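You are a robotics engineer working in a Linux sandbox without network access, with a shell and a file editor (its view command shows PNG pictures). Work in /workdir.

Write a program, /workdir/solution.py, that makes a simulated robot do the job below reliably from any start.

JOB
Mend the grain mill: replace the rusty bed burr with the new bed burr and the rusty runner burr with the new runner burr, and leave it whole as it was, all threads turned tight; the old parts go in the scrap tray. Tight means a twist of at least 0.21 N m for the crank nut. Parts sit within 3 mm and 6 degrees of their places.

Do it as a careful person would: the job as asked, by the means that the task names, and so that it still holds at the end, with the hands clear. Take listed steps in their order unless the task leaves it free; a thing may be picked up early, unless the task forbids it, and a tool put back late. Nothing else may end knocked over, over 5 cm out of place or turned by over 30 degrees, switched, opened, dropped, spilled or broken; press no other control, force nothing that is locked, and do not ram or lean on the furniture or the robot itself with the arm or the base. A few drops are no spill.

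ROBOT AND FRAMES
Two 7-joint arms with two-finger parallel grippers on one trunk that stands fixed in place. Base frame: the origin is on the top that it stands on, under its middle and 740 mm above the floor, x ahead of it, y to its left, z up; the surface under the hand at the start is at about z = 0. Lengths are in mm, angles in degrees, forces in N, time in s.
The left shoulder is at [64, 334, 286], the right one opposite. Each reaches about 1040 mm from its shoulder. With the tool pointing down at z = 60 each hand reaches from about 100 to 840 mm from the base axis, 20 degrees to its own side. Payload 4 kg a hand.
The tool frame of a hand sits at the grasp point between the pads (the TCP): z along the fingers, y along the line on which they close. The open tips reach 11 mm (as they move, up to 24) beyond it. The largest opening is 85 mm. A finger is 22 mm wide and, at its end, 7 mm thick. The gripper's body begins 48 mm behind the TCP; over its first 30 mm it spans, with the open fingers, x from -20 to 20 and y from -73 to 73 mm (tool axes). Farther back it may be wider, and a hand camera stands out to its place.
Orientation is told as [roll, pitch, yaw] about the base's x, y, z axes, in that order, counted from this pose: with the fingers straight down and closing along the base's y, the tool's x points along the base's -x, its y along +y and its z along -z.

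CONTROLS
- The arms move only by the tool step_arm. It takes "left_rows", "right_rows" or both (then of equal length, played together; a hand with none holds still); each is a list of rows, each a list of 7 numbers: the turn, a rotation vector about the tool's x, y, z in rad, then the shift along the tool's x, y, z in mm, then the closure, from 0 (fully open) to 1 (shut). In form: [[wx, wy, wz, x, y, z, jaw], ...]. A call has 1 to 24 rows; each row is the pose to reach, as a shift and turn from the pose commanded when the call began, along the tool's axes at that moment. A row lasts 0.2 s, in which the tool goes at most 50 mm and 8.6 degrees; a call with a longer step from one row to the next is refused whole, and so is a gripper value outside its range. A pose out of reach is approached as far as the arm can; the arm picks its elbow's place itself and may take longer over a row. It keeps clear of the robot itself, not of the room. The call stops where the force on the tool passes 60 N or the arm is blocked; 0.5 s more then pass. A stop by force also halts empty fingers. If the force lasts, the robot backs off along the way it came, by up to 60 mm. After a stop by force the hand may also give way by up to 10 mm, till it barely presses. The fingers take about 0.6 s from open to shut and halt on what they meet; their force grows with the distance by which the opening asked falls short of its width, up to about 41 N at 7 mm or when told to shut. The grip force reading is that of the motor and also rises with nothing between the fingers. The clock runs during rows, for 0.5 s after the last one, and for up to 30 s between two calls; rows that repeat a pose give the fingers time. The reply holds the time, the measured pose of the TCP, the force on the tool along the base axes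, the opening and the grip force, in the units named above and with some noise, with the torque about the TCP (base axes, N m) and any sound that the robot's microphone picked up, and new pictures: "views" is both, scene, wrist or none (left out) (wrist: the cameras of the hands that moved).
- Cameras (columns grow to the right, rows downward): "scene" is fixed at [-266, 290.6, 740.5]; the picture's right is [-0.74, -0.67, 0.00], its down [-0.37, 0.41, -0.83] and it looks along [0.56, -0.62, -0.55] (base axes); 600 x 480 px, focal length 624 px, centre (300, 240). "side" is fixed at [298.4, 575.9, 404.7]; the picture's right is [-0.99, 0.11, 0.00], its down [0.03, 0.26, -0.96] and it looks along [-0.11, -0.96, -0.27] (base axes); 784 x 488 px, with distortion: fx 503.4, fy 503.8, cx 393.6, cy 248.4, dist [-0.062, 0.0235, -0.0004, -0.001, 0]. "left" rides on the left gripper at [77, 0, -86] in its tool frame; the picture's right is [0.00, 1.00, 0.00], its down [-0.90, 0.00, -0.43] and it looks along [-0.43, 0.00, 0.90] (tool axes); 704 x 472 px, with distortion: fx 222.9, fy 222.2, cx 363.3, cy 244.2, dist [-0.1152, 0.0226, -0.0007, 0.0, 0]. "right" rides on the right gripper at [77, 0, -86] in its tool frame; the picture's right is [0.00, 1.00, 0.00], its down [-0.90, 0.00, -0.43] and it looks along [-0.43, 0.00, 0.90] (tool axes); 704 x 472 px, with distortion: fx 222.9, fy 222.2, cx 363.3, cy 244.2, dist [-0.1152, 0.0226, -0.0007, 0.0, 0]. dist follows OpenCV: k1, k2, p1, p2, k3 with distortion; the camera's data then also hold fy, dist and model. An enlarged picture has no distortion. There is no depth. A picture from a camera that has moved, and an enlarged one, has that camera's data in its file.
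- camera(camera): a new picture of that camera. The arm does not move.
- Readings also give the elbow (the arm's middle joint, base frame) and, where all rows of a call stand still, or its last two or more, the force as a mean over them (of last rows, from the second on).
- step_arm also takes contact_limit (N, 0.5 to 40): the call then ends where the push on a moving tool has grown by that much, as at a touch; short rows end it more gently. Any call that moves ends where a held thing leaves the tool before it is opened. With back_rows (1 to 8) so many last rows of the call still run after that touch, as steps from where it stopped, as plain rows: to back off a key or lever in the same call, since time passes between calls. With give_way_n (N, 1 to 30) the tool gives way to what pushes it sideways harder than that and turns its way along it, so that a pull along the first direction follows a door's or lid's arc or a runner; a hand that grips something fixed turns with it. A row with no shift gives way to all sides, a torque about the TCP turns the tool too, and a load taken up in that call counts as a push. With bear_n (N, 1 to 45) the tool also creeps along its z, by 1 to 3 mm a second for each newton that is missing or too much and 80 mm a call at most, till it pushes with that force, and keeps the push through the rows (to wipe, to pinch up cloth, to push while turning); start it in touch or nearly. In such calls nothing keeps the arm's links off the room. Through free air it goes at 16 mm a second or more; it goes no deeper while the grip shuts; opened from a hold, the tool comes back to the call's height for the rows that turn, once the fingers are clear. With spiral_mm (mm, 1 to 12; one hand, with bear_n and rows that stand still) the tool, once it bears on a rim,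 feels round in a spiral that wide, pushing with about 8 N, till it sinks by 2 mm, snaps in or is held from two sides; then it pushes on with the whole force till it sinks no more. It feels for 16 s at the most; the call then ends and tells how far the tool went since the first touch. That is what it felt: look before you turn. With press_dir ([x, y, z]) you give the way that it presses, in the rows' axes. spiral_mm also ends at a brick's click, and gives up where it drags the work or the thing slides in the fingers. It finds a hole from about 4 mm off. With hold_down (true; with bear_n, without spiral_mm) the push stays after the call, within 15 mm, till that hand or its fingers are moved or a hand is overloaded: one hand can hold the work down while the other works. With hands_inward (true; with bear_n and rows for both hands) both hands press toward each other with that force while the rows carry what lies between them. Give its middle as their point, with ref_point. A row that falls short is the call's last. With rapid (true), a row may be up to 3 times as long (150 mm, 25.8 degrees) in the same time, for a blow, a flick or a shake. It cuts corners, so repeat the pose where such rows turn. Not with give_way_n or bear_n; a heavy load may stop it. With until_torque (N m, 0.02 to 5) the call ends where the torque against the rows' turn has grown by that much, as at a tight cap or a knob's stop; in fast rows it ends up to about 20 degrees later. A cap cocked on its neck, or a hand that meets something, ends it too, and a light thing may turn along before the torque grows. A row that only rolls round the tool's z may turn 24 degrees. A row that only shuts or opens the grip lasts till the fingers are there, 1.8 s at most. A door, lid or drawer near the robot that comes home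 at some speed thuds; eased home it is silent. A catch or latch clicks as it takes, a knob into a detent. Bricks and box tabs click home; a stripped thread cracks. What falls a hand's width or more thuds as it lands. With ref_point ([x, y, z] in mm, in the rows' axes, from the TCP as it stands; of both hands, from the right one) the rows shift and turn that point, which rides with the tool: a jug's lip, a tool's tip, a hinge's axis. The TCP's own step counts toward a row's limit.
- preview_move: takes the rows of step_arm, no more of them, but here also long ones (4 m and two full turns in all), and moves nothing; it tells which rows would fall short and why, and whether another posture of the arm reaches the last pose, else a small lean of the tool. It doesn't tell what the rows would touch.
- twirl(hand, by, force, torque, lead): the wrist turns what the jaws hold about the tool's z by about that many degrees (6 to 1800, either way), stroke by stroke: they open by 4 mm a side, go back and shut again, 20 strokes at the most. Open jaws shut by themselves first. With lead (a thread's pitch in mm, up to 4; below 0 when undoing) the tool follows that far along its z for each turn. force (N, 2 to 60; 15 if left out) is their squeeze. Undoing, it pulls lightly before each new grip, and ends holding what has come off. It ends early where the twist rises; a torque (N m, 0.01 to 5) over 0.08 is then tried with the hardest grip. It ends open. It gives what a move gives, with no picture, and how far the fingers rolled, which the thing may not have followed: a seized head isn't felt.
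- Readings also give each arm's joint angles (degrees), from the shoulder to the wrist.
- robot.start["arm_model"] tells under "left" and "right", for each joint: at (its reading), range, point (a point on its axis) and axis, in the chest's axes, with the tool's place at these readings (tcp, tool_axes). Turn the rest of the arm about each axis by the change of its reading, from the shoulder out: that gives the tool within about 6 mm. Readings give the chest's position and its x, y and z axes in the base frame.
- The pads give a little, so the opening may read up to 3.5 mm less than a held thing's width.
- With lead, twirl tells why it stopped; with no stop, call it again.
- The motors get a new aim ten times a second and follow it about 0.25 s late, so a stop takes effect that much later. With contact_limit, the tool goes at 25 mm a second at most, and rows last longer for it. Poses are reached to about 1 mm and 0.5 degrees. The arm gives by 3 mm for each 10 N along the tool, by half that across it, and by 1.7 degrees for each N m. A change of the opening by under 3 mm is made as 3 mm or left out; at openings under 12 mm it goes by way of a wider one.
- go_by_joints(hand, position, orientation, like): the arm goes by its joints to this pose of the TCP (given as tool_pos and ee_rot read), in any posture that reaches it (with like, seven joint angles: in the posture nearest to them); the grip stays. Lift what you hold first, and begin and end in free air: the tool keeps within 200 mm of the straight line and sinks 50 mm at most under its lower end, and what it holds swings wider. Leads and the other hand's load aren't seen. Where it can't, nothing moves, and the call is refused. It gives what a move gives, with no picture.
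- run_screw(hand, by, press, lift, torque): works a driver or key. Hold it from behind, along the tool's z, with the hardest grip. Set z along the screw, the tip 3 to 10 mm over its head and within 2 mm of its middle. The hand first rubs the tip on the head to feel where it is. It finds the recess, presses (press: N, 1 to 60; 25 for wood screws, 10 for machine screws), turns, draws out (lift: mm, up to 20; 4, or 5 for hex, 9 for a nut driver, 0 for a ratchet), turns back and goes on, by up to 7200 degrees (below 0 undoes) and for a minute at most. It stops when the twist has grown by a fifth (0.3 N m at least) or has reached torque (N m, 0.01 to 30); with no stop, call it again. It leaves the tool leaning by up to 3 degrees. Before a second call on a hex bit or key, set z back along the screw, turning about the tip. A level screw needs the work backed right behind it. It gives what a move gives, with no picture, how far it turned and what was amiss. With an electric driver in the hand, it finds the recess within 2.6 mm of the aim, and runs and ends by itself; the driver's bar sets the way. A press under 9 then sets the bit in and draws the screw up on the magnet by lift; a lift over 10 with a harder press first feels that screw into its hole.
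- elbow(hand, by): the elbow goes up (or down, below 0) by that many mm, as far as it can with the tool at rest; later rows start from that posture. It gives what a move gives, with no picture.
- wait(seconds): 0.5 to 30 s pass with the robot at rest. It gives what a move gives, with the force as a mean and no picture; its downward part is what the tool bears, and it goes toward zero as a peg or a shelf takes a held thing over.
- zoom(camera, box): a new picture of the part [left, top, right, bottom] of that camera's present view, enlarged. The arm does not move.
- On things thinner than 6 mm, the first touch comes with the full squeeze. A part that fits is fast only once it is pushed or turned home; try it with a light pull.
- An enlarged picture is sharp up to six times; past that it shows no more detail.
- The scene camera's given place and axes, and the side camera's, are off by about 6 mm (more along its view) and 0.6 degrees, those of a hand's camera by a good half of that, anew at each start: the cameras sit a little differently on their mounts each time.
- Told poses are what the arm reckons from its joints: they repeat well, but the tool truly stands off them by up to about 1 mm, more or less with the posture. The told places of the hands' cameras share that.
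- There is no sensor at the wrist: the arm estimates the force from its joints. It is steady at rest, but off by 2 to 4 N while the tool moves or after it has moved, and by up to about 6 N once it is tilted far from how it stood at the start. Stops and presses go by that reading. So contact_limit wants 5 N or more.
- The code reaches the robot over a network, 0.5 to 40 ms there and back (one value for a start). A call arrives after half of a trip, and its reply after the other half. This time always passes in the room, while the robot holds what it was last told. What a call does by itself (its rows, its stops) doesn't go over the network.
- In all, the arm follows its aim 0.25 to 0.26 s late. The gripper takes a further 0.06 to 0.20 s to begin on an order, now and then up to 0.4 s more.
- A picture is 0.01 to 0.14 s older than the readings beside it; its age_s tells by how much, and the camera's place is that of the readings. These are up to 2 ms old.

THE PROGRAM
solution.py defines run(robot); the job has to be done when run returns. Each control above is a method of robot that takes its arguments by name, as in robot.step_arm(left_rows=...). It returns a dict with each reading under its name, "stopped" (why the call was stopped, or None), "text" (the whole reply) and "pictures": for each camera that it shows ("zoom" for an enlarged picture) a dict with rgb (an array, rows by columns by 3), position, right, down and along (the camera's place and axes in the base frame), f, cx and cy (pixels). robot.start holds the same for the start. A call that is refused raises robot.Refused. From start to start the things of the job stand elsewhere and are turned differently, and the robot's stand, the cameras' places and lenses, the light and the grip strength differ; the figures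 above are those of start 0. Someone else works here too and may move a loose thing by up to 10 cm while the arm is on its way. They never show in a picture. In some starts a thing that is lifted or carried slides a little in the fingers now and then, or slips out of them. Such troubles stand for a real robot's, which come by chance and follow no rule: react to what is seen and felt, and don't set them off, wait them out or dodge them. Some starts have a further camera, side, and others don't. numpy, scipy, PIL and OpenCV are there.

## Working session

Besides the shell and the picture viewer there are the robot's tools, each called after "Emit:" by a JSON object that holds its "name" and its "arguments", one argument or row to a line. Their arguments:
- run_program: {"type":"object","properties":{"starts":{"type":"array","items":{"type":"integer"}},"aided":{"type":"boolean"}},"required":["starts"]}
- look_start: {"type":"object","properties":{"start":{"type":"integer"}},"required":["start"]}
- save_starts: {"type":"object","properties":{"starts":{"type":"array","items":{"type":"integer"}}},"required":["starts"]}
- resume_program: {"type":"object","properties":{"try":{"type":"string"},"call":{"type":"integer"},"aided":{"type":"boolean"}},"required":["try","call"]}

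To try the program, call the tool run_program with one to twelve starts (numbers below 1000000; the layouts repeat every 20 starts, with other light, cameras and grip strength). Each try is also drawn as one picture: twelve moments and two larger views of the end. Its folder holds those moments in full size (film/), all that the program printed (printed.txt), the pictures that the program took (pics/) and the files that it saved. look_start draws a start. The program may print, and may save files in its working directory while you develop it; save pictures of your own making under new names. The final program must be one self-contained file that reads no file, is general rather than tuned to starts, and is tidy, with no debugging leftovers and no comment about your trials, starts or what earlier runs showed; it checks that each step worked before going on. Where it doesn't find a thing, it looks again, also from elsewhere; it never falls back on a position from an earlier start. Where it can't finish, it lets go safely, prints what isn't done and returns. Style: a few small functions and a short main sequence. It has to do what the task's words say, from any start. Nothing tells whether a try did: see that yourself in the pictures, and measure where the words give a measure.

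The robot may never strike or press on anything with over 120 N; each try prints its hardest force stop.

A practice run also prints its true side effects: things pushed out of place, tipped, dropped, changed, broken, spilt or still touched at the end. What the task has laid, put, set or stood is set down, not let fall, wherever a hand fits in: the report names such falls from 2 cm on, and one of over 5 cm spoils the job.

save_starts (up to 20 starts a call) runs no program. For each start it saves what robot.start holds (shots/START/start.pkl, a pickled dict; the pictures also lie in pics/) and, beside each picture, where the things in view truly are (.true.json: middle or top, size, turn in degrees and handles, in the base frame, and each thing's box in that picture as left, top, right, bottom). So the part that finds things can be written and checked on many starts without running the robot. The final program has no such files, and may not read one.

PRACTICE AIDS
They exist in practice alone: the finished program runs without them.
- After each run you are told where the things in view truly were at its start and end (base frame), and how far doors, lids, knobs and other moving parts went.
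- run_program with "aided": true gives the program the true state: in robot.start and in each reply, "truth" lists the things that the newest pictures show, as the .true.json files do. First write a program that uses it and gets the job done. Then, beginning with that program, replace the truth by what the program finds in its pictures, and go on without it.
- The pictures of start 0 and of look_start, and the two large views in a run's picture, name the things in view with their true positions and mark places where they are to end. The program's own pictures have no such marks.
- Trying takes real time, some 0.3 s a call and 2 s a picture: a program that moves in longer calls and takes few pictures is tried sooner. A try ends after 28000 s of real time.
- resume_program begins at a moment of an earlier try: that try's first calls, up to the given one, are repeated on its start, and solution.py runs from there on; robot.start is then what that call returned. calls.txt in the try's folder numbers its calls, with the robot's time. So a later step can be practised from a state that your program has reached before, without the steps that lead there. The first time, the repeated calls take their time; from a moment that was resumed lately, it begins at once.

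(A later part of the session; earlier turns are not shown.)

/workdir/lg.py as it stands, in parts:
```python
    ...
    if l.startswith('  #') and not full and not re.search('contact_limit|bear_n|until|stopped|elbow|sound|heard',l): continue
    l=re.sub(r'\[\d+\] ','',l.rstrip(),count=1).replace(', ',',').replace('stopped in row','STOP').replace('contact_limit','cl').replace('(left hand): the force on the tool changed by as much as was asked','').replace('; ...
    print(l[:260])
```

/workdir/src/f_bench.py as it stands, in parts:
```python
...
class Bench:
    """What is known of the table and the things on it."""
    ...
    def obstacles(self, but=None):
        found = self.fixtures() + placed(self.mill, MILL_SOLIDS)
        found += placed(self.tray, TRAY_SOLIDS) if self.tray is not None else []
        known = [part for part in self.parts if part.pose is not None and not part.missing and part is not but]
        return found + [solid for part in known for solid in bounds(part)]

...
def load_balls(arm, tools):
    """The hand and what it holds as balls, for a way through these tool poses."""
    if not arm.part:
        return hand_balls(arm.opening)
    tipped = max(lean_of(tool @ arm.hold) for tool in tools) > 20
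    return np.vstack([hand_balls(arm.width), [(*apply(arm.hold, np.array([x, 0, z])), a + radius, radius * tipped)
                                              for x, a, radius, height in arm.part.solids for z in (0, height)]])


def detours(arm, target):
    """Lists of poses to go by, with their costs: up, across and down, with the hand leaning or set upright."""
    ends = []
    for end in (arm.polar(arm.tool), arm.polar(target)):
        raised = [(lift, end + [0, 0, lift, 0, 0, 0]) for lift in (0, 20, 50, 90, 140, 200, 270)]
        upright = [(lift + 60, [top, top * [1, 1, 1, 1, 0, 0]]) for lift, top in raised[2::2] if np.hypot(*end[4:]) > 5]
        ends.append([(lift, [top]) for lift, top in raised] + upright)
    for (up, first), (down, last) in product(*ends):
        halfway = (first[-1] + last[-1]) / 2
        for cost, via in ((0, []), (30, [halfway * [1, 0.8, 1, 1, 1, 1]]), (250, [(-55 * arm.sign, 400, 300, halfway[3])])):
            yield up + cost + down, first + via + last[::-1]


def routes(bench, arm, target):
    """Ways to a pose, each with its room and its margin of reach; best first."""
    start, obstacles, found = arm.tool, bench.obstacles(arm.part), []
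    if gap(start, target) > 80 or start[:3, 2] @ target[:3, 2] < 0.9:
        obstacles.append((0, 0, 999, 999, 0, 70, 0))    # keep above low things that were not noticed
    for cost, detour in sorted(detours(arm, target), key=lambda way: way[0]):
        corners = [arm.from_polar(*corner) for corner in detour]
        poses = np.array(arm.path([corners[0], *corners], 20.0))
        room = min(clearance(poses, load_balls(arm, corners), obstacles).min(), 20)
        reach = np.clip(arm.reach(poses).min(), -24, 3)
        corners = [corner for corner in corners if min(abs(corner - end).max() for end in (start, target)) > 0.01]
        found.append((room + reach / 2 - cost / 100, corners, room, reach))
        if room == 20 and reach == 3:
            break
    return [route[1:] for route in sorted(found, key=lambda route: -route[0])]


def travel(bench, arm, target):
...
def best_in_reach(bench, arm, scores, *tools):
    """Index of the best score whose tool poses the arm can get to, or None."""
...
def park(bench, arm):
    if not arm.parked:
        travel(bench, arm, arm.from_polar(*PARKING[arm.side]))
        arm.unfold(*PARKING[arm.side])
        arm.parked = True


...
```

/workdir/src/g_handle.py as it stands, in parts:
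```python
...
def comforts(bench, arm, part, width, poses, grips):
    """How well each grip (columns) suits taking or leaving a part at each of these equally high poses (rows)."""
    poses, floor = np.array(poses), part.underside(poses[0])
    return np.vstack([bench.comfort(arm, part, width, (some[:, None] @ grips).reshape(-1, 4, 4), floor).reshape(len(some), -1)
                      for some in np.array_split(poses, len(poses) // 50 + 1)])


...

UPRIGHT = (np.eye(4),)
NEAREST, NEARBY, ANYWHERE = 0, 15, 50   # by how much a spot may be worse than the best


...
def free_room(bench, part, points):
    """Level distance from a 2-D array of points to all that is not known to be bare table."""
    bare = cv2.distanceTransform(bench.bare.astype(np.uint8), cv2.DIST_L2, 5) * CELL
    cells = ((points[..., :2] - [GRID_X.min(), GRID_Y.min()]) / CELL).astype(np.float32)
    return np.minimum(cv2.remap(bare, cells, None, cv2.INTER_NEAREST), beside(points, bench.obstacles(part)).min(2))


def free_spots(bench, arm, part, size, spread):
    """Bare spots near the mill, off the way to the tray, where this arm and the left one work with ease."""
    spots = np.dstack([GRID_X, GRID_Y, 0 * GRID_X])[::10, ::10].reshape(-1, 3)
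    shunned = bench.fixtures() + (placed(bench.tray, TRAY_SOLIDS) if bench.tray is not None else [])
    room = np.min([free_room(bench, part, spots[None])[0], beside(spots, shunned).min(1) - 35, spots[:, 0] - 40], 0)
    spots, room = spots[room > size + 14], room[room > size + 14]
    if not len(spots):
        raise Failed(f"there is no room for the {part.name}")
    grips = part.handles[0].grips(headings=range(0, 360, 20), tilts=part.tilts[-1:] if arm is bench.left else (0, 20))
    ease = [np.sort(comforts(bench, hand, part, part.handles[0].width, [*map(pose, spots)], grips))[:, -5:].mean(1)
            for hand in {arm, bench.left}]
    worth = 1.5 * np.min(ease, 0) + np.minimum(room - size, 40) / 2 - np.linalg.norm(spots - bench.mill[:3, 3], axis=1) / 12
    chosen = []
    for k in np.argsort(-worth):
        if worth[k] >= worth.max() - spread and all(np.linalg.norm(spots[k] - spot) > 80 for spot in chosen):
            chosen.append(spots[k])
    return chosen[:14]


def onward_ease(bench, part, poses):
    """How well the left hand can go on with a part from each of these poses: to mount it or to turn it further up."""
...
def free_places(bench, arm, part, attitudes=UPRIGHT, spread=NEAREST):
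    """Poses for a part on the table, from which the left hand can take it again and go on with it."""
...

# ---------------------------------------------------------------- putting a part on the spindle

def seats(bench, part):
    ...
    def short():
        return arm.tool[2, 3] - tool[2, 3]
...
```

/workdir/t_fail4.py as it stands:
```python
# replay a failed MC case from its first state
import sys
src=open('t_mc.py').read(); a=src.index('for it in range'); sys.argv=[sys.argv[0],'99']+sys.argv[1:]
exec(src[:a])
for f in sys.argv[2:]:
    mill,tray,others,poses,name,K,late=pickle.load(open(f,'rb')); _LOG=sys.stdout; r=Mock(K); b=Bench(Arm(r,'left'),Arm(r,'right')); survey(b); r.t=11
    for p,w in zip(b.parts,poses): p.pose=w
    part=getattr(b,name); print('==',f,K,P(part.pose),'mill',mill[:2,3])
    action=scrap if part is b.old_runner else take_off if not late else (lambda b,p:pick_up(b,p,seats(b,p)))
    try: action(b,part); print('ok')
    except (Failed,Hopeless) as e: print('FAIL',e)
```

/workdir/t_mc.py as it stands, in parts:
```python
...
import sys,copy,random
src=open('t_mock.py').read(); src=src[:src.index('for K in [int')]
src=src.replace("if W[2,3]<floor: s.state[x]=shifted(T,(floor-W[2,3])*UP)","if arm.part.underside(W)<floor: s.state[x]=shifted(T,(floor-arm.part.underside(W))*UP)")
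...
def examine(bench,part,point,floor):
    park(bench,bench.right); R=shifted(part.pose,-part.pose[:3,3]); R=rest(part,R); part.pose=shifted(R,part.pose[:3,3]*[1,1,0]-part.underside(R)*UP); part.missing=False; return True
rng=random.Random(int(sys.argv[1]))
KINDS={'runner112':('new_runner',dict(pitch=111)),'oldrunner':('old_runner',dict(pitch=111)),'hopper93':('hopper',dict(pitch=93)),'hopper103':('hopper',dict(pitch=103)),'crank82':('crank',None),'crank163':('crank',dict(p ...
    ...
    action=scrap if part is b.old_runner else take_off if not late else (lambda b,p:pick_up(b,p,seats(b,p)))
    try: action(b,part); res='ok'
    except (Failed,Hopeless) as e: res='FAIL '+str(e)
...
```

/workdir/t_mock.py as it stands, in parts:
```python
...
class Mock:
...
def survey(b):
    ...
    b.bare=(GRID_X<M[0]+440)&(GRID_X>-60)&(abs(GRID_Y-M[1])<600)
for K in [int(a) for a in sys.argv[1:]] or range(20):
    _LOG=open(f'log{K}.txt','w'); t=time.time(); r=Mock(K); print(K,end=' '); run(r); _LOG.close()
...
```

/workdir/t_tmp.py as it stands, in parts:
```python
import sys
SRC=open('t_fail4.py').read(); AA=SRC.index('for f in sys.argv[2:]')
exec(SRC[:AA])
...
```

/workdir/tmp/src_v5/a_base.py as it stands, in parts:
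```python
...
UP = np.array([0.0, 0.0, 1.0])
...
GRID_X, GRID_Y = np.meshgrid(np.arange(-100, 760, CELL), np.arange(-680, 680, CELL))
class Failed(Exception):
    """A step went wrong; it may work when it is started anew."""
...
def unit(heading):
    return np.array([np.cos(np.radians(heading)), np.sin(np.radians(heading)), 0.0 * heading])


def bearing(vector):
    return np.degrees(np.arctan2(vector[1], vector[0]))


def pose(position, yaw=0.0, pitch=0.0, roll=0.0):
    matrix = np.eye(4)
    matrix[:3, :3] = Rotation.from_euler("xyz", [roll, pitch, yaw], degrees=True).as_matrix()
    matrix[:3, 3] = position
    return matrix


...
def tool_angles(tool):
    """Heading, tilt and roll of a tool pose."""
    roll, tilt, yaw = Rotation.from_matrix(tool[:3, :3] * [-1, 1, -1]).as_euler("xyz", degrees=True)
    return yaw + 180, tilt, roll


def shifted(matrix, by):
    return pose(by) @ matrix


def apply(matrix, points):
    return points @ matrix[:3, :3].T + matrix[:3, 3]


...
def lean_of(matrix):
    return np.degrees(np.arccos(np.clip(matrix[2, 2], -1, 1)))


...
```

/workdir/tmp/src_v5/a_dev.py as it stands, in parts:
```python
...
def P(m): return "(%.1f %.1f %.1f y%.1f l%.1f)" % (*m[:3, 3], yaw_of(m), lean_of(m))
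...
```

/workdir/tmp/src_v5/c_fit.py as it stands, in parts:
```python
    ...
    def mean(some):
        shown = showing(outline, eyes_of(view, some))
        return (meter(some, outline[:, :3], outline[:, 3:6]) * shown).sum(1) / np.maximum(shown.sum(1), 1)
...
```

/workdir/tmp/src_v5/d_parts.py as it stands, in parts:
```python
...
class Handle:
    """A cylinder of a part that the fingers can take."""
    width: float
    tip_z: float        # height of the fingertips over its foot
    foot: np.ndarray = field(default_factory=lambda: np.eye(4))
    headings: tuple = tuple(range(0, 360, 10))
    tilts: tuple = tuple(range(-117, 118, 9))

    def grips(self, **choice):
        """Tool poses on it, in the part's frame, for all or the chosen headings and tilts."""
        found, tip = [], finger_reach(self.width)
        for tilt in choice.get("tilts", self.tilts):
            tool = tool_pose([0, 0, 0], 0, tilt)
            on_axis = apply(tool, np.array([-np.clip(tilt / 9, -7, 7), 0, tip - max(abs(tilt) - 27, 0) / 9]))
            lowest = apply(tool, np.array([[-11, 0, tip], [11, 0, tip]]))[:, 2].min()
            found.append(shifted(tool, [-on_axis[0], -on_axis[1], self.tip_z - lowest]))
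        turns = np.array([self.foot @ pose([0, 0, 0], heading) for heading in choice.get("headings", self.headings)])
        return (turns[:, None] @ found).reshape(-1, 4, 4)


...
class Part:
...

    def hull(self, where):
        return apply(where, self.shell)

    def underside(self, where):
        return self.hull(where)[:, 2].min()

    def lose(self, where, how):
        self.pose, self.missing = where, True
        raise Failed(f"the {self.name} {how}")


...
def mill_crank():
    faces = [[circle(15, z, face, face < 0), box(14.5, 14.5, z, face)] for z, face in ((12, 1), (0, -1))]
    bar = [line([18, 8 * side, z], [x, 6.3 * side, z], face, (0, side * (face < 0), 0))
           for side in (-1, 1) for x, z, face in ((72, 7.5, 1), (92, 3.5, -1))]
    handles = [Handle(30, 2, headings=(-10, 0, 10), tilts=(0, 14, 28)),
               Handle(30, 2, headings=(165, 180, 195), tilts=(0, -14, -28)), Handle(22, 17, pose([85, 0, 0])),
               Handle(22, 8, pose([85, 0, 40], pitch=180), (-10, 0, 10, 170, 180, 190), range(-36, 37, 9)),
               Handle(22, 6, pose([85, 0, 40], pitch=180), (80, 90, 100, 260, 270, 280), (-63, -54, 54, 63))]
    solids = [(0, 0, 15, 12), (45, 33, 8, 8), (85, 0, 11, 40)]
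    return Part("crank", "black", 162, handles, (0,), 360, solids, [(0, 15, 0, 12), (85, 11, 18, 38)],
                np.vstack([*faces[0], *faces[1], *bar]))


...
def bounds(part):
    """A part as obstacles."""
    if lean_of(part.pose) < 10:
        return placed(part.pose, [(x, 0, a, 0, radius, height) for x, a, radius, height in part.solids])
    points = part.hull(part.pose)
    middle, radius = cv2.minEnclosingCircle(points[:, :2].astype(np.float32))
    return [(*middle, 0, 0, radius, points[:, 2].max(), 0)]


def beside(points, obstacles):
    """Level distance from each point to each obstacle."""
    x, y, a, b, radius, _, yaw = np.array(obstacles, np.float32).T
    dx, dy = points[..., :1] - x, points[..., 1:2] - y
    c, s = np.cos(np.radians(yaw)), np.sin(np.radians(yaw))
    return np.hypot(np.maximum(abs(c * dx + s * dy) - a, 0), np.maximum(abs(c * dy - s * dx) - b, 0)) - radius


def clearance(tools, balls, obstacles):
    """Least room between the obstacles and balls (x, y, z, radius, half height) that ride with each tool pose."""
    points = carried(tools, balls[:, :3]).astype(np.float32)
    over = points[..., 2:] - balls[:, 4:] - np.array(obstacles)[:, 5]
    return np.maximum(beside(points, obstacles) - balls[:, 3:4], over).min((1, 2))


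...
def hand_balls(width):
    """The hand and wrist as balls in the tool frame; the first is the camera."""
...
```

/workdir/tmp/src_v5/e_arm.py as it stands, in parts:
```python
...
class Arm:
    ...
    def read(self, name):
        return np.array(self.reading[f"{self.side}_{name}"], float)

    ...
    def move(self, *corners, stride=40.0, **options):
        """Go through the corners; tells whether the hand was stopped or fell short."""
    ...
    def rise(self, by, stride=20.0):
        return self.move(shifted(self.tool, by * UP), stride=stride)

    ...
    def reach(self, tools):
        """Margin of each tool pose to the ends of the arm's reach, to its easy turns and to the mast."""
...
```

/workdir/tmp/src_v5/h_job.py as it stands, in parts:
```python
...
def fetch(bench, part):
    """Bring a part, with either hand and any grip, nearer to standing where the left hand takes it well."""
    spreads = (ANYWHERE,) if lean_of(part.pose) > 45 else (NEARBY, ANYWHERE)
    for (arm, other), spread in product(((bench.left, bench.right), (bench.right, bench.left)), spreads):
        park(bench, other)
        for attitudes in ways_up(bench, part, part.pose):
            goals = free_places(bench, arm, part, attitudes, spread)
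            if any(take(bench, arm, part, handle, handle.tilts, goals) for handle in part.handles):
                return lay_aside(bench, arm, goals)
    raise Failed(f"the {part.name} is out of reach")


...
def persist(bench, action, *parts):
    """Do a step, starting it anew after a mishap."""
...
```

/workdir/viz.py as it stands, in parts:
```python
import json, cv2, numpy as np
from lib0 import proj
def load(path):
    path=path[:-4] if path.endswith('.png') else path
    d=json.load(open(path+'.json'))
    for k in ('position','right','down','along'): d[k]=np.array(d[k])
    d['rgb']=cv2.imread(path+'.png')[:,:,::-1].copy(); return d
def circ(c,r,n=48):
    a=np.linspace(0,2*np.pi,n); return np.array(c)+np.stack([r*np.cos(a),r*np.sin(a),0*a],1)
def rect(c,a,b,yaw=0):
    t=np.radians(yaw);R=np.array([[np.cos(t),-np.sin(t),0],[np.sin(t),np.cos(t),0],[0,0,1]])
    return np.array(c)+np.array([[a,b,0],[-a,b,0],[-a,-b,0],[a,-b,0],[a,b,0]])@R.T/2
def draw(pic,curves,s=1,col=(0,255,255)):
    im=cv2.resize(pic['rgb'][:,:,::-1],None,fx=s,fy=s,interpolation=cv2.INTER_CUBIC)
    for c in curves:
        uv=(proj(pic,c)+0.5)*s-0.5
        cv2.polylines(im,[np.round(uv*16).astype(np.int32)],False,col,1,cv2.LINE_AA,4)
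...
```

```bash
cd /workdir; python3 - <<'EOF'
s=open('src/f_bench.py').read()
old='''    start, obstacles, found = arm.tool, bench.obstacles(arm.part), []
'''
new='''    start, obstacles, found = arm.tool, [], []
    top = shifted(start, 270 * UP)[None]
    for solid in bench.obstacles(arm.part):
        overlap = max(4 - clearance(top, load_balls(arm, top), [solid])[0], 0)    # that rising would not end
        obstacles.append((*solid[:4], solid[4] - overlap, *solid[5:]))
'''
assert old in s; s=s.replace(old,new); open('src/f_bench.py','w').write(s)

s=open('src/g_handle.py').read()
old='''# ---------------------------------------------------------------- putting a part on the spindle
'''
new='''def pushes(bench, part, length):
    """Pushes along the table with shut fingers: for each its worth, its way and the hand's first and last pose."""
    arm, balls, others = bench.left, hand_balls(0), bench.obstacles(part)
    hull, middle = part.hull(part.pose), apply(part.pose, part.core).mean(0) * [1, 1, 0]
    fingers = Handle(0, 3 + part.underside(part.pose)).grips(headings=range(0, 360, 30), tilts=(-30, 0, 30))
    for way, back in product(unit(np.arange(0, 360, 15)).T, (14, 30, 50)):
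        rear, track = middle + way * ((hull - middle) @ way).min(), hull + np.outer([0, 0.3, 0.6, 1], length * way)[:, None]
        rooms = beside(track, others).min((1, 2))
        if rooms.min() > min(rooms[0], 0) - 2:
            first, halfway, last = (pose(rear + along * way) @ fingers for along in (-back, length / 2, length - 7))
            margin = np.min([clearance(first, balls, bench.obstacles()), clearance(halfway, balls, others),
                             clearance(last, balls, others), arm.reach(first), arm.reach(pose(90 * UP) @ last)], 0)
            gain = min(free_room(bench, part, track[-1:]).min(), 50) + 10 * way @ unit(bearing(LEFT_FRONT - middle))
            at = margin.argmax()
            yield (margin[at] > 2) * (30 + gain + min(margin[at], 10)), way, first[at], last[at]


def nudge(bench, part, length=70):
    """Push a part that no grip suits to where there is more room."""
    arm, found = bench.left, list(pushes(bench, part, length)) if part.underside(part.pose) < 20 else []
    park(bench, bench.right)
    worth, ways, firsts, lasts = map(np.array, zip(*found)) if found else [np.zeros(1)] * 4
    at = best_in_reach(bench, arm, worth, firsts, lasts) if worth.any() else None
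    if at is None:
        raise Failed(f"the {part.name} is out of reach")
    arm.opening = 0.0
    travel(bench, arm, shifted(firsts[at], 90 * UP))
    if not arm.move(firsts[at], stride=5, contact_limit=8):
        arm.move(lasts[at], stride=5, contact_limit=12)
    arm.refused.append(firsts[at])
    arm.rise(90)
    part.lose(shifted(part.pose, length * ways[at]), "had to be pushed clear")


'''+old
s=s.replace(old,new)
s=s.replace('''UPRIGHT = (np.eye(4),)
''','''UPRIGHT = (np.eye(4),)
LEFT_FRONT = np.array([250.0, 100, 0])  # where the left hand works best
''')
open('src/g_handle.py','w').write(s)
s=open('src/h_job.py').read()
s=s.replace('''    raise Failed(f"the {part.name} is out of reach")
''','''    nudge(bench, part)
''')
open('src/h_job.py','w').write(s)
for f in ('t_mc.py','t_fail4.py'):
    s=open(f).read()
    s=s.replace("try: action(b,part)","try: persist(b,action,part)")
    s=s.replace("rng=random.Random","search=lambda b,p:examine(b,p,None,0)\nrng=random.Random")
    open(f,'w').write(s)
EOF
python3 build.py dev; (timeout 500 python3 t_fail4.py fail_bed180_11_0.pkl fail_crank163_12_0.pkl fail_crank163_12_4.pkl fail_crank82_11_1.pkl fail_crank82_11_2.pkl > tmp/mc1.txt 2>&1 & timeout 500 python3 t_fail4.py fail_crank82_12_4.pkl fail_hopper103_11_2.pkl fail_hopper93_12_0.pkl fail_nut180_11_0.pkl fail_nut90_11_3.pkl > tmp/mc2.txt 2>&1; wait); cat tmp/mc1.txt tmp/mc2.txt | grep "^==\|set down\|^ok\|FAIL\|MISHAP\|Error\|line" | cut -c1-150
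```

```text
1723 lines
== fail_bed180_11_0.pkl 4 (72.0 -78.1 12.0 y-153.0 l180.0) mill [ 190. -130.]
MISHAP the new bed burr had to be pushed clear
set down at (552.1 300.6 29.0 y160.0 l90.0) short 0.0
set down at (575.0 145.0 0.0 y160.0 l0.0) short 0.0
ok
== fail_crank163_12_0.pkl 6 (-5.7 -142.8 15.7 y-23.7 l163.7) mill [140. -80.]
MISHAP the crank is out of reach
MISHAP the crank is out of reach
MISHAP the crank is out of reach
MISHAP the crank is out of reach
MISHAP the crank is out of reach
MISHAP the crank is out of reach
MISHAP the crank is out of reach
MISHAP the crank is out of reach
MISHAP the crank is out of reach
FAIL it keeps going wrong
== fail_crank163_12_4.pkl 10 (343.4 -285.1 15.7 y-174.9 l163.7) mill [ 240. -180.]
MISHAP the crank had to be pushed clear
set down at (296.6 -46.0 15.0 y138.5 l90.0) short 0.0
set down at (559.5 320.0 0.0 y-0.0 l0.0) short 0.0
ok
== fail_crank82_11_1.pkl 17 (532.9 93.6 14.8 y-79.4 l81.5) mill [ 240. -130.]
MISHAP the crank had to be pushed clear
set down at (456.8 112.0 15.0 y-40.0 l90.0) short 0.0
set down at (293.2 28.0 15.0 y140.0 l90.0) short 0.0
set down at (293.2 28.0 15.0 y140.0 l90.0) short 0.0
set down at (293.2 28.0 15.0 y140.0 l90.0) short 0.0
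set down at (293.2 28.0 15.0 y140.0 l90.0) short 0.0
set down at (293.2 28.0 15.0 y140.0 l90.0) short 0.0
set down at (293.2 28.0 15.0 y140.0 l90.0) short 0.0
MISHAP the crank cannot be taken as it must
set down at (293.2 28.0 15.0 y140.0 l90.0) short 0.0
set down at (293.2 28.0 15.0 y140.0 l90.0) short -0.0
set down at (293.2 28.0 15.0 y140.0 l90.0) short 0.0
set down at (293.2 28.0 15.0 y140.0 l90.0) short -0.0
set down at (293.2 28.0 15.0 y140.0 l90.0) short 0.0
set down at (293.2 28.0 15.0 y140.0 l90.0) short 0.0
set down at (293.2 28.0 15.0 y140.0 l90.0) short -0.0
MISHAP the crank cannot be taken as it must
set down at (293.2 28.0 15.0 y140.0 l90.0) short 0.0
set down at (293.2 28.0 15.0 y140.0 l90.0) short -0.0
set down at (293.2 28.0 15.0 y140.0 l90.0) short 0.0
set down at (293.2 28.0 15.0 y140.0 l90.0) short -0.0
set down at (293.2 28.0 15.0 y140.0 l90.0) short 0.0
set down at (293.2 28.0 15.0 y140.0 l90.0) short 0.0
set down at (293.2 28.0 15.0 y140.0 l90.0) short -0.0
MISHAP the crank cannot be taken as it must
set down at (293.2 28.0 15.0 y140.0 l90.0) short 0.0
set down at (293.2 28.0 15.0 y140.0 l90.0) short -0.0
set down at (293.2 28.0 15.0 y140.0 l90.0) short 0.0
set down at (293.2 28.0 15.0 y140.0 l90.0) short -0.0
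set down at (293.2 28.0 15.0 y140.0 l90.0) short 0.0
set down at (293.2 28.0 15.0 y140.0 l90.0) short 0.0
set down at (293.2 28.0 15.0 y140.0 l90.0) short -0.0
MISHAP the crank cannot be taken as it must
set down at (293.2 28.0 15.0 y140.0 l90.0) short 0.0
set down at (293.2 28.0 15.0 y140.0 l90.0) short -0.0
set down at (293.2 28.0 15.0 y140.0 l90.0) short 0.0
set down at (293.2 28.0 15.0 y140.0 l90.0) short -0.0
set down at (293.2 28.0 15.0 y140.0 l90.0) short 0.0
set down at (293.2 28.0 15.0 y140.0 l90.0) short 0.0
set down at (293.2 28.0 15.0 y140.0 l90.0) short -0.0
MISHAP the crank cannot be taken as it must
set down at (293.2 28.0 15.0 y140.0 l90.0) short 0.0
set down at (293.2 28.0 15.0 y140.0 l90.0) short -0.0
set down at (293.2 28.0 15.0 y140.0 l90.0) short 0.0
set down at (293.2 28.0 15.0 y140.0 l90.0) short -0.0
set down at (293.2 28.0 15.0 y140.0 l90.0) short 0.0
set down at (293.2 28.0 15.0 y140.0 l90.0) short 0.0
set down at (293.2 28.0 15.0 y140.0 l90.0) short -0.0
MISHAP the crank cannot be taken as it must
set down at (293.2 28.0 15.0 y140.0 l90.0) short 0.0
set down at (293.2 28.0 15.0 y140.0 l90.0) short -0.0
set down at (293.2 28.0 15.0 y140.0 l90.0) short 0.0
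set down at (293.2 28.0 15.0 y140.0 l90.0) short -0.0
set down at (293.2 28.0 15.0 y140.0 l90.0) short 0.0
set down at (293.2 28.0 15.0 y140.0 l90.0) short 0.0
set down at (293.2 28.0 15.0 y140.0 l90.0) short -0.0
MISHAP the crank cannot be taken as it must
set down at (293.2 28.0 15.0 y140.0 l90.0) short 0.0
set down at (293.2 28.0 15.0 y140.0 l90.0) short -0.0
set down at (293.2 28.0 15.0 y140.0 l90.0) short 0.0
set down at (293.2 28.0 15.0 y140.0 l90.0) short -0.0
set down at (293.2 28.0 15.0 y140.0 l90.0) short 0.0
set down at (293.2 28.0 15.0 y140.0 l90.0) short 0.0
set down at (293.2 28.0 15.0 y140.0 l90.0) short -0.0
MISHAP the crank cannot be taken as it must
FAIL it keeps going wrong
== fail_crank82_11_2.pkl 9 (313.9 -187.0 14.8 y54.3 l81.5) mill [240. -80.]
MISHAP the crank is out of reach
MISHAP the crank is out of reach
MISHAP the crank is out of reach
MISHAP the crank is out of reach
MISHAP the crank is out of reach
MISHAP the crank is out of reach
MISHAP the crank is out of reach
MISHAP the crank is out of reach
MISHAP the crank is out of reach
FAIL it keeps going wrong
== fail_crank82_12_4.pkl 8 (285.8 125.6 14.8 y110.4 l81.5) mill [140. -30.]
MISHAP the crank had to be pushed clear
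set down at (468.8 161.6 15.0 y71.0 l90.0) short 0.0
set down at (105.5 133.3 15.0 y31.0 l90.0) short 0.0
set down at (105.5 133.3 15.0 y31.0 l90.0) short 0.0
set down at (105.5 133.3 15.0 y31.0 l90.0) short 0.0
set down at (105.5 133.3 15.0 y31.0 l90.0) short 0.0
set down at (105.5 133.3 15.0 y31.0 l90.0) short 0.0
set down at (105.5 133.3 15.0 y31.0 l90.0) short 0.0
MISHAP the crank cannot be taken as it must
set down at (105.5 133.3 15.0 y31.0 l90.0) short -0.0
set down at (105.5 133.3 15.0 y31.0 l90.0) short 0.0
set down at (105.5 133.3 15.0 y31.0 l90.0) short -0.0
set down at (105.5 133.3 15.0 y31.0 l90.0) short -0.0
set down at (105.5 133.3 15.0 y31.0 l90.0) short -0.0
set down at (105.5 133.3 15.0 y31.0 l90.0) short 0.0
set down at (105.5 133.3 15.0 y31.0 l90.0) short 0.0
MISHAP the crank cannot be taken as it must
set down at (105.5 133.3 15.0 y31.0 l90.0) short -0.0
set down at (105.5 133.3 15.0 y31.0 l90.0) short 0.0
set down at (105.5 133.3 15.0 y31.0 l90.0) short -0.0
set down at (105.5 133.3 15.0 y31.0 l90.0) short -0.0
set down at (105.5 133.3 15.0 y31.0 l90.0) short -0.0
set down at (105.5 133.3 15.0 y31.0 l90.0) short 0.0
set down at (105.5 133.3 15.0 y31.0 l90.0) short 0.0
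MISHAP the crank cannot be taken as it must
set down at (105.5 133.3 15.0 y31.0 l90.0) short -0.0
set down at (105.5 133.3 15.0 y31.0 l90.0) short 0.0
set down at (105.5 133.3 15.0 y31.0 l90.0) short -0.0
set down at (105.5 133.3 15.0 y31.0 l90.0) short -0.0
set down at (105.5 133.3 15.0 y31.0 l90.0) short -0.0
set down at (105.5 133.3 15.0 y31.0 l90.0) short 0.0
set down at (105.5 133.3 15.0 y31.0 l90.0) short 0.0
MISHAP the crank cannot be taken as it must
set down at (105.5 133.3 15.0 y31.0 l90.0) short -0.0
set down at (105.5 133.3 15.0 y31.0 l90.0) short 0.0
set down at (105.5 133.3 15.0 y31.0 l90.0) short -0.0
set down at (105.5 133.3 15.0 y31.0 l90.0) short -0.0
set down at (105.5 133.3 15.0 y31.0 l90.0) short -0.0
set down at (105.5 133.3 15.0 y31.0 l90.0) short 0.0
set down at (105.5 133.3 15.0 y31.0 l90.0) short 0.0
MISHAP the crank cannot be taken as it must
set down at (105.5 133.3 15.0 y31.0 l90.0) short -0.0
set down at (105.5 133.3 15.0 y31.0 l90.0) short 0.0
set down at (105.5 133.3 15.0 y31.0 l90.0) short -0.0
set down at (105.5 133.3 15.0 y31.0 l90.0) short -0.0
set down at (105.5 133.3 15.0 y31.0 l90.0) short -0.0
set down at (105.5 133.3 15.0 y31.0 l90.0) short 0.0
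set down at (105.5 133.3 15.0 y31.0 l90.0) short 0.0
MISHAP the crank cannot be taken as it must
set down at (105.5 133.3 15.0 y31.0 l90.0) short -0.0
set down at (105.5 133.3 15.0 y31.0 l90.0) short 0.0
set down at (105.5 133.3 15.0 y31.0 l90.0) short -0.0
set down at (105.5 133.3 15.0 y31.0 l90.0) short -0.0
set down at (105.5 133.3 15.0 y31.0 l90.0) short -0.0
set down at (105.5 133.3 15.0 y31.0 l90.0) short 0.0
set down at (105.5 133.3 15.0 y31.0 l90.0) short 0.0
MISHAP the crank cannot be taken as it must
set down at (105.5 133.3 15.0 y31.0 l90.0) short -0.0
set down at (105.5 133.3 15.0 y31.0 l90.0) short 0.0
set down at (105.5 133.3 15.0 y31.0 l90.0) short -0.0
set down at (105.5 133.3 15.0 y31.0 l90.0) short -0.0
set down at (105.5 133.3 15.0 y31.0 l90.0) short -0.0
set down at (105.5 133.3 15.0 y31.0 l90.0) short 0.0
set down at (105.5 133.3 15.0 y31.0 l90.0) short 0.0
MISHAP the crank cannot be taken as it must
FAIL it keeps going wrong
== fail_hopper103_11_2.pkl 9 (128.4 -59.8 43.0 y-81.3 l101.2) mill [240. -80.]
MISHAP the hopper is out of reach
MISHAP the hopper is out of reach
MISHAP the hopper is out of reach
MISHAP the hopper is out of reach
MISHAP the hopper is out of reach
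MISHAP the hopper is out of reach
MISHAP the hopper is out of reach
MISHAP the hopper is out of reach
MISHAP the hopper is out of reach
FAIL it keeps going wrong
== fail_hopper93_12_0.pkl 2 (208.0 -341.2 38.9 y-86.5 l94.3) mill [ 240. -180.]
set down at (128.9 68.9 38.9 y153.5 l94.3) short 0.0
set down at (550.0 245.0 0.0 y-100.0 l0.0) short 0.0
ok
== fail_nut180_11_0.pkl 10 (127.1 -249.0 15.0 y88.7 l180.0) mill [ 240. -180.]
MISHAP the crank nut had to be pushed clear
set down at (200.0 -5.0 15.0 y-111.3 l180.0) short 0.0
set down at (596.8 327.9 14.7 y20.0 l90.0) short -0.0
set down at (625.0 220.0 0.0 y60.0 l0.0) short -0.0
ok
== fail_nut90_11_3.pkl 10 (261.2 -85.4 14.7 y36.5 l90.0) mill [ 240. -180.]
MISHAP the crank nut had to be pushed clear
MISHAP the crank nut had to be pushed clear
set down at (193.5 -11.9 14.6 y-43.5 l90.0) short 0.0
set down at (375.0 -180.0 0.0 y60.0 l0.0) short -0.0
ok
```

```bash
cd /workdir; sed -i 's/NEAREST, NEARBY, ANYWHERE = 0, 15, 50 /NEAREST, NEARBY, ANYWHERE = 0, 15, 99 /; s/return chosen\[:14\]/return chosen[:30]/' src/g_handle.py; python3 build.py dev; cat > f4.sh <<'EOF'
# replay failed MC cases compactly
n=0; A=""; B=""; for f in "$@"; do n=$((n+1)); if [ $((n%2)) = 1 ]; then A="$A $f"; else B="$B $f"; fi; done
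(timeout 560 python3 t_fail4.py $A > tmp/mc1.txt 2>&1 & timeout 560 python3 t_fail4.py $B > tmp/mc2.txt 2>&1; wait)
cat tmp/mc1.txt tmp/mc2.txt | grep "^==\|set down\|^ok\|FAIL\|MISHAP\|Error\|line" | sed 's/ short.*//' | cut -c1-150 | awk '!($0 in seen) || /^ok|FAIL/ {print} {seen[$0]=1} /^==/ {delete seen}'
EOF
time sh f4.sh fail_crank82_11_1.pkl fail_crank82_12_4.pkl
```

```text
1723 lines
== fail_crank82_11_1.pkl 17 (532.9 93.6 14.8 y-79.4 l81.5) mill [ 240. -130.]
MISHAP the crank had to be pushed clear
set down at (186.1 139.5 15.0 y-120.0 l90.0)
MISHAP the crank cannot be taken as it must
FAIL it keeps going wrong
== fail_crank82_12_4.pkl 8 (285.8 125.6 14.8 y110.4 l81.5) mill [140. -30.]
MISHAP the crank had to be pushed clear
set down at (468.8 161.6 15.0 y71.0 l90.0)
set down at (105.5 133.3 15.0 y31.0 l90.0)
MISHAP the crank cannot be taken as it must
FAIL it keeps going wrong
real	1m56.693s
user	3m19.556s
sys	0m6.067s
```

```bash
cd /workdir; cat > t_tmp.py <<'EOF'
import sys
src=open('t_mock.py').read(); src=src[:src.index('for K in [int')]
exec(src)
K=17; r=Mock(K); b=Bench(Arm(r,'left'),Arm(r,'right')); survey(b); part=b.crank; h=part.handles[2]
for roll in (82,90,-82,-90,98):
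    W=pose([0,0,0],roll=roll); W=shifted(W,-part.underside(W)*UP); balls=hand_balls(38); ok=[]
    for hd in (80,90,100,260,270,280):
      for t in range(-117,118,9):
        G=h.grips(headings=[hd],tilts=[t])[0]; low=lambda T:(apply(T,balls[:,:3])[:,2]-balls[:,3]).min()
        if low(W@G)>.3 and low(G)>.3 and abs((W@G)[2,1])<.42: ok.append((hd,t,round(low(W@G),1),round(tool_angles(W@G)[1]),round(low(G),1)))
    print(roll,'knob z %.1f'%apply(W,np.array([85,0,28.]))[2],ok)
EOF
python3 t_tmp.py | sed 's/np.float64//g'
```

```text
82 knob z 18.8 [(80, -54, (6.2), 27, (8.7)), (80, -45, (5.6), 36, (19.6)), (80, -36, (5.2), 45, (19.7)), (80, -27, (4.8), 54, (19.6)), (80, -18, (4.0), 62, (19.4)), (80, -9, (3.5), 70, (18.9)), (90, -54, (10.0), 28, (8.7)), (90, -45, (9.5), 37, (19.6)), (90, -36, (9.0), 46, (19.7)), (90, -27, (8.6), 55, (19.6)), (90, -18, (7.9), 64, (19.4)), (90, -9, (7.4), 73, (18.9)), (100, -54, (6.2), 27, (8.7)), (100, -45, (5.6), 36, (19.6)), (100, -36, (5.2), 45, (19.7)), (100, -27, (4.8), 54, (19.6)), (100, -18, (4.0), 62, (19.4)), (100, -9, (3.5), 70, (18.9)), (260, 36, (5.2), -45, (19.7)), (260, 45, (5.6), -36, (19.6)), (260, 54, (6.2), -27, (19.4)), (260, 63, (6.8), -19, (19.0)), (260, 72, (8.0), -10, (18.5)), (260, 81, (9.1), -1, (5.3)), (270, 36, (9.0), -46, (19.7)), (270, 45, (9.5), -37, (19.6)), (270, 54, (10.0), -28, (19.4)), (270, 63, (10.7), -19, (19.0)), (270, 72, (11.9), -10, (18.5)), (270, 81, (13.0), -1, (5.3)), (280, 36, (5.2), -45, (19.7)), (280, 45, (5.6), -36, (19.6)), (280, 54, (6.2), -27, (19.4)), (280, 63, (6.8), -19, (19.0)), (280, 72, (8.0), -10, (18.5)), (280, 81, (9.1), -1, (5.3))]
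90 knob z 15.0 [(80, -54, (1.4), 35, (8.7)), (80, -45, (1.0), 44, (19.6)), (80, -36, (0.8), 53, (19.7)), (80, -27, (0.6), 61, (19.6)), (90, -54, (5.3), 36, (8.7)), (90, -45, (4.9), 45, (19.6)), (90, -36, (4.7), 54, (19.7)), (90, -27, (4.5), 63, (19.6)), (90, -18, (4.1), 72, (19.4)), (100, -54, (1.4), 35, (8.7)), (100, -45, (1.0), 44, (19.6)), (100, -36, (0.8), 53, (19.7)), (100, -27, (0.6), 61, (19.6)), (260, 45, (1.0), -44, (19.6)), (260, 54, (1.4), -35, (19.4)), (260, 63, (2.0), -27, (19.0)), (260, 72, (3.1), -18, (18.5)), (260, 81, (4.2), -9, (5.3)), (270, 45, (4.9), -45, (19.6)), (270, 54, (5.3), -36, (19.4)), (270, 63, (5.9), -27, (19.0)), (270, 72, (7.0), -18, (18.5)), (270, 81, (8.2), -9, (5.3)), (280, 45, (1.0), -44, (19.6)), (280, 54, (1.4), -35, (19.4)), (280, 63, (2.0), -27, (19.0)), (280, 72, (3.1), -18, (18.5)), (280, 81, (4.2), -9, (5.3))]
-82 knob z 18.8 [(80, 36, (5.2), -45, (19.7)), (80, 45, (5.6), -36, (19.6)), (80, 54, (6.2), -27, (19.4)), (80, 63, (6.8), -19, (19.0)), (80, 72, (8.0), -10, (18.5)), (80, 81, (9.1), -1, (5.3)), (90, 36, (9.0), -46, (19.7)), (90, 45, (9.5), -37, (19.6)), (90, 54, (10.0), -28, (19.4)), (90, 63, (10.7), -19, (19.0)), (90, 72, (11.9), -10, (18.5)), (90, 81, (13.0), -1, (5.3)), (100, 36, (5.2), -45, (19.7)), (100, 45, (5.6), -36, (19.6)), (100, 54, (6.2), -27, (19.4)), (100, 63, (6.8), -19, (19.0)), (100, 72, (8.0), -10, (18.5)), (100, 81, (9.1), -1, (5.3)), (260, -54, (6.2), 27, (8.7)), (260, -45, (5.6), 36, (19.6)), (260, -36, (5.2), 45, (19.7)), (260, -27, (4.8), 54, (19.6)), (260, -18, (4.0), 62, (19.4)), (260, -9, (3.5), 70, (18.9)), (270, -54, (10.0), 28, (8.7)), (270, -45, (9.5), 37, (19.6)), (270, -36, (9.0), 46, (19.7)), (270, -27, (8.6), 55, (19.6)), (270, -18, (7.9), 64, (19.4)), (270, -9, (7.4), 73, (18.9)), (280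, -54, (6.2), 27, (8.7)), (280, -45, (5.6), 36, (19.6)), (280, -36, (5.2), 45, (19.7)), (280, -27, (4.8), 54, (19.6)), (280, -18, (4.0), 62, (19.4)), (280, -9, (3.5), 70, (18.9))]
-90 knob z 15.0 [(80, 45, (1.0), -44, (19.6)), (80, 54, (1.4), -35, (19.4)), (80, 63, (2.0), -27, (19.0)), (80, 72, (3.1), -18, (18.5)), (80, 81, (4.2), -9, (5.3)), (90, 45, (4.9), -45, (19.6)), (90, 54, (5.3), -36, (19.4)), (90, 63, (5.9), -27, (19.0)), (90, 72, (7.0), -18, (18.5)), (90, 81, (8.2), -9, (5.3)), (100, 45, (1.0), -44, (19.6)), (100, 54, (1.4), -35, (19.4)), (100, 63, (2.0), -27, (19.0)), (100, 72, (3.1), -18, (18.5)), (100, 81, (4.2), -9, (5.3)), (260, -54, (1.4), 35, (8.7)), (260, -45, (1.0), 44, (19.6)), (260, -36, (0.8), 53, (19.7)), (260, -27, (0.6), 61, (19.6)), (270, -54, (5.3), 36, (8.7)), (270, -45, (4.9), 45, (19.6)), (270, -36, (4.7), 54, (19.7)), (270, -27, (4.5), 63, (19.6)), (270, -18, (4.1), 72, (19.4)), (280, -54, (1.4), 35, (8.7)), (280, -45, (1.0), 44, (19.6)), (280, -36, (0.8), 53, (19.7)), (280, -27, (0.6), 61, (19.6))]
98 knob z 12.6 [(90, -54, (2.0), 44, (8.7)), (90, -45, (1.8), 53, (19.6)), (90, -36, (1.8), 62, (19.7)), (90, -27, (1.9), 71, (19.6)), (260, 81, (0.9), -17, (5.3)), (270, 54, (2.0), -44, (19.4)), (270, 63, (2.5), -35, (19.0)), (270, 72, (3.6), -26, (18.5)), (270, 81, (4.8), -17, (5.3)), (280, 81, (0.9), -17, (5.3))]
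```

```bash
cd /workdir; cat > t_tmp.py <<'EOF'
import sys
src=open('t_mock.py').read(); src=src[:src.index('for K in [int')]
exec(src)
mill,tray,others,poses,name,K,late=pickle.load(open(sys.argv[1],'rb')); r=Mock(K); b=Bench(Arm(r,'left'),Arm(r,'right')); survey(b)
for p,w in zip(b.parts,poses): p.pose=w
part=b.crank; h=part.handles[2]; arm=b.left
print([(p.name,np.round(p.pose[:2,3])) for p in b.parts])
print('spots',[tuple(s[:2].astype(int).tolist()) for s in free_spots(b,arm,part,40,ANYWHERE)])
goals=free_places(b,arm,part,UPRIGHT,ANYWHERE); print(len(goals))
for hd,t in ((90,-54),(90,-45),(90,-36),(90,-27),(270,45),(270,54),(270,63)):
    G=h.grips(headings=[hd],tilts=[t]); c=comforts(b,arm,part,22,goals,G)[:,0]; k=c.argmax(); T=np.array(goals)@G[0]
    print(hd,t,'n',(c>0).sum(),'best %.0f'%c.max(),P(goals[k]),'reach ok',(arm.reach(T)>3).sum(),'room ok',(clearance(T,hand_balls(38),b.obstacles(part))>3).sum())
for roll in (90,-90):
  A=pose([0,0,0],roll=roll); g=free_places(b,arm,part,[A],ANYWHERE); e=onward_ease(b,part,np.array(g)); print(roll,len(g),e.max(),e.min())
EOF
python3 t_tmp.py fail_crank82_12_4.pkl | sed 's/np.float64//g; s/array//g'
```

```text
[('crank nut', ([400., 195.])), ('crank', ([286., 126.])), ('hopper', ([140., -30.])), ('rusty runner burr', ([ 180., -360.])), ('rusty bed burr', ([ 180., -280.])), ('new runner burr', ([140., -30.])), ('new bed burr', ([140., -30.]))]
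spots [(500, 195), (425, 295), (500, 345), (450, 420), (500, 495), (150, 145), (350, -480), (275, -530), (150, -530), (450, -480), (400, -555), (100, 470), (500, -555)]
51
90 -54 n 29 best 34 (387.1 307.5 0.0 y-20.0 l0.0) reach ok 35 room ok 42
90 -45 n 33 best 35 (394.4 320.3 0.0 y-40.0 l0.0) reach ok 40 room ok 42
90 -36 n 38 best 36 (394.4 320.3 0.0 y-40.0 l0.0) reach ok 38 room ok 47
90 -27 n 38 best 37 (444.6 459.8 0.0 y-80.0 l0.0) reach ok 38 room ok 47
270 45 n 3 best 13 (462.1 482.5 0.0 y20.0 l0.0) reach ok 3 room ok 47
270 54 n 0 best 0 (459.5 195.0 0.0 y0.0 l0.0) reach ok 0 room ok 42
270 63 n 0 best 0 (459.5 195.0 0.0 y0.0 l0.0) reach ok 0 room ok 40
90 20 25.0 17.756759874532726
-90 22 25.0 17.51497335627689
```

```bash
cd /workdir; python3 - <<'EOF'
s=open('src/d_parts.py').read()
s=s.replace('''    tilts: tuple = tuple(range(-117, 118, 9))

''','''    tilts: tuple = tuple(range(-117, 118, 9))
    slant: float = 27   # the tilt from which on the fingertips reach past its axis

''')
s=s.replace("tip - max(abs(tilt) - 27, 0) / 9]","tip - max(abs(tilt) - self.slant, 0) / 9]")
s=s.replace("Handle(22, 17, pose([85, 0, 0])),","Handle(22, 17, pose([85, 0, 0]), slant=54),")
open('src/d_parts.py','w').write(s)
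EOF
python3 build.py dev; time sh f4.sh fail_crank82_11_1.pkl fail_crank82_12_4.pkl; python3 t_fail3.py fail_crank163_12_0.pkl fail_crank82_11_2.pkl fail_hopper103_11_2.pkl | grep "==" 
```

```text
1724 lines
== fail_crank82_11_1.pkl 17 (532.9 93.6 14.8 y-79.4 l81.5) mill [ 240. -130.]
set down at (269.5 165.2 14.8 y160.6 l81.5)
set down at (509.5 370.0 0.0 y-0.0 l0.0)
ok
== fail_crank82_12_4.pkl 8 (285.8 125.6 14.8 y110.4 l81.5) mill [140. -30.]
MISHAP the crank had to be pushed clear
set down at (456.7 500.1 15.0 y11.0 l90.0)
set down at (459.5 195.0 0.0 y0.0 l0.0)
ok
== fail_crank163_12_0.pkl 6 (-5.7 -142.8 15.7 y-23.7 l163.7) mill [140. -80.]
== fail_crank82_11_2.pkl 9 (313.9 -187.0 14.8 y54.3 l81.5) mill [240. -80.]
== fail_hopper103_11_2.pkl 9 (128.4 -59.8 43.0 y-81.3 l101.2) mill [240. -80.]
real	0m7.811s
user	0m13.995s
sys	0m0.553s
```

```bash
cd /workdir; python3 - <<'EOF'
s=open('src/d_parts.py').read()
s=s.replace('''    def hull(self, where):
''','''    def balls(self, where):
        """Balls that cover it at a pose: x, y, z, radius and the half height that it fills when upright."""
        found = []
        for x, a, radius, height in self.solids:
            half = height / (2 + 2 * int(height / radius / 1.2))
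            for u, z in product(np.linspace(-a, a, a // 7 + 1), np.arange(half, height, 2 * half)):
                found.append((*apply(where, np.array([x + u, 0, z])), np.hypot(radius, half), half))
        return np.array(found)

    def hull(self, where):
''')
a=s.index("    points = part.hull(part.pose)\n    middle, radius = cv2.minEnclosingCircle"); b=s.index("def beside")
s=s[:a]+'''    return [(x, y, 0, 0, radius, z + radius, 0) for x, y, z, radius, _ in part.balls(part.pose)]


'''+s[b:]
open('src/d_parts.py','w').write(s)
s=open('src/f_bench.py').read()
a=s.index("    tipped = max(lean_of"); b=s.index("def detours")
s=s[:a]+'''    load = arm.part.balls(arm.hold)
    if max(lean_of(tool @ arm.hold) for tool in tools) > 20:
        load[:, 4] = load[:, 3]
    return np.vstack([hand_balls(arm.width), load])


'''+s[b:]
open('src/f_bench.py','w').write(s)
s=open('src/g_handle.py').read()
a=s.index("def pushes"); b=s.index("# ---------------------------------------------------------------- putting a part on the spindle")
s=s[:a]+'''def pushes(bench, part):
    """Pushes along the table with shut fingers: for each its worth, its shift and the hand's first and last pose."""
    arm, balls, others = bench.left, hand_balls(0), bench.obstacles(part)
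    body, middle = part.balls(part.pose), apply(part.pose, part.core).mean(0) * [1, 1, 0]
    fingers = Handle(0, 3 + part.underside(part.pose)).grips(headings=range(0, 360, 30), tilts=(-30, -15, 0, 15, 30))
    for way, back, length in product(unit(np.arange(0, 360, 15)).T, (10, 22, 40), (40, 70)):
        along, aside = np.array([way, np.cross(UP, way)]) @ (body[:, :3] - middle).T
        rear = middle + way * np.where(abs(aside) < body[:, 3] + 7, along - body[:, 3], 0).min()
        track = part.hull(part.pose) + np.outer([0, 0.3, 0.6, 1], length * way)[:, None]
        rooms = beside(track, others).min((1, 2))
        if rooms.min() > min(rooms[0], 0) - 5:
            first, halfway, last = (pose(rear + by * way) @ fingers for by in (-back, length / 2, length - 7))
            margin = np.min([clearance(first, balls, bench.obstacles()), clearance(halfway, balls, others),
                             clearance(last, balls, others), arm.reach(first), arm.reach(pose(90 * UP) @ last)], 0)
            gain = min(free_room(bench, part, track[-1:]).min(), 50) + length / 7 * way @ unit(bearing(LEFT_FRONT - middle))
            at = margin.argmax()
            yield (margin[at] > 1) * (30 + gain + min(margin[at], 10)), length * way, first[at], last[at]


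def nudge(bench, part):
    """Push a part that no grip suits to where there is more room."""
    arm, found = bench.left, list(pushes(bench, part))
    worth, shifts, firsts, lasts = map(np.array, zip(*found or [(0, UP, arm.tool, arm.tool)]))
    park(bench, bench.right)
    at = best_in_reach(bench, arm, worth * (part.underside(part.pose) < 20), firsts, lasts)
    if at is None:
        raise Failed(f"the {part.name} is out of reach")
    arm.opening = 0.0
    travel(bench, arm, shifted(firsts[at], 90 * UP))
    if not arm.move(firsts[at], stride=5, contact_limit=8):
        arm.move(lasts[at], stride=5, contact_limit=12)
    arm.refused.append(firsts[at])
    arm.rise(90)
    part.lose(shifted(part.pose, shifts[at]), "had to be pushed clear")


'''+s[b:]
open('src/g_handle.py','w').write(s)
EOF
python3 build.py dev; time sh f4.sh fail_crank163_12_0.pkl fail_crank82_11_2.pkl fail_hopper103_11_2.pkl fail_nut90_11_3.pkl
```

```text
1734 lines
== fail_crank163_12_0.pkl 6 (-5.7 -142.8 15.7 y-23.7 l163.7) mill [140. -80.]
MISHAP the crank had to be pushed clear
FAIL it keeps going wrong
== fail_hopper103_11_2.pkl 9 (128.4 -59.8 43.0 y-81.3 l101.2) mill [240. -80.]
MISHAP the hopper had to be pushed clear
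set down at (600.0 207.9 43.0 y178.7 l101.2)
set down at (200.0 70.0 0.0 y-60.0 l0.0)
ok
== fail_crank82_11_2.pkl 9 (313.9 -187.0 14.8 y54.3 l81.5) mill [240. -80.]
MISHAP the crank had to be pushed clear
MISHAP the crank is out of reach
FAIL it keeps going wrong
== fail_nut90_11_3.pkl 10 (261.2 -85.4 14.7 y36.5 l90.0) mill [ 240. -180.]
MISHAP the crank nut had to be pushed clear
set down at (117.3 140.8 14.6 y-63.5 l90.0)
set down at (375.0 -180.0 0.0 y60.0 l0.0)
ok
real	1m11.434s
user	2m15.481s
sys	0m2.564s
```

```bash
cd /workdir; sed -i 's/^    part.lose(shifted(part.pose, shifts\[at\]), "had/    LOG("nudged by", np.round(shifts[at]), "from", P(part.pose))  # DEV\n&/' src/g_handle.py; python3 build.py dev; sed -i 's/grep "^==\\|set down/grep "^==\\|nudged\\|set down/' f4.sh; sh f4.sh fail_crank163_12_0.pkl fail_crank82_11_2.pkl; cat > t_pl2.py <<'EOF'
import sys
src=open('t_mock.py').read(); src=src[:src.index('for K in [int')]
exec(src); ims=[]
for f in sys.argv[1:]:
    mill,tray,others,poses,name,K,late=pickle.load(open(f,'rb')); r=Mock(K); b=Bench(Arm(r,'left'),Arm(r,'right')); survey(b)
    for p,w in zip(b.parts,poses): p.pose=w
    part=getattr(b,name); C=np.dstack([GRID_X,GRID_Y]); O=b.obstacles(part); H=((beside(C,O)<0)*np.array(O)[:,5]).max(2)
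    im=np.dstack([np.where(H>0,200-np.minimum(H,200)*.8,255)]*3).astype(np.uint8); im[beside(C,bounds(part)).min(2)<0]=(0,0,255); ims.append(np.rot90(im.transpose(1,0,2),2))
cv2.imwrite('/workdir/tmp/a.png',np.hstack(ims))
EOF
python3 t_pl2.py fail_crank163_12_0.pkl fail_crank82_11_2.pkl
```

```text
1735 lines
== fail_crank163_12_0.pkl 6 (-5.7 -142.8 15.7 y-23.7 l163.7) mill [140. -80.]
nudged by [ 39. -10.   0.] from (-5.7 -142.8 15.7 y-23.7 l163.7)
MISHAP the crank had to be pushed clear
nudged by [-35.  20.   0.] from (32.9 -153.2 15.0 y-10.4 l90.0)
nudged by [ 35. -20.   0.] from (-1.7 -133.2 15.0 y-10.4 l90.0)
FAIL it keeps going wrong
== fail_crank82_11_2.pkl 9 (313.9 -187.0 14.8 y54.3 l81.5) mill [240. -80.]
nudged by [ 0. 40.  0.] from (313.9 -187.0 14.8 y54.3 l81.5)
MISHAP the crank had to be pushed clear
MISHAP the crank is out of reach
FAIL it keeps going wrong
```

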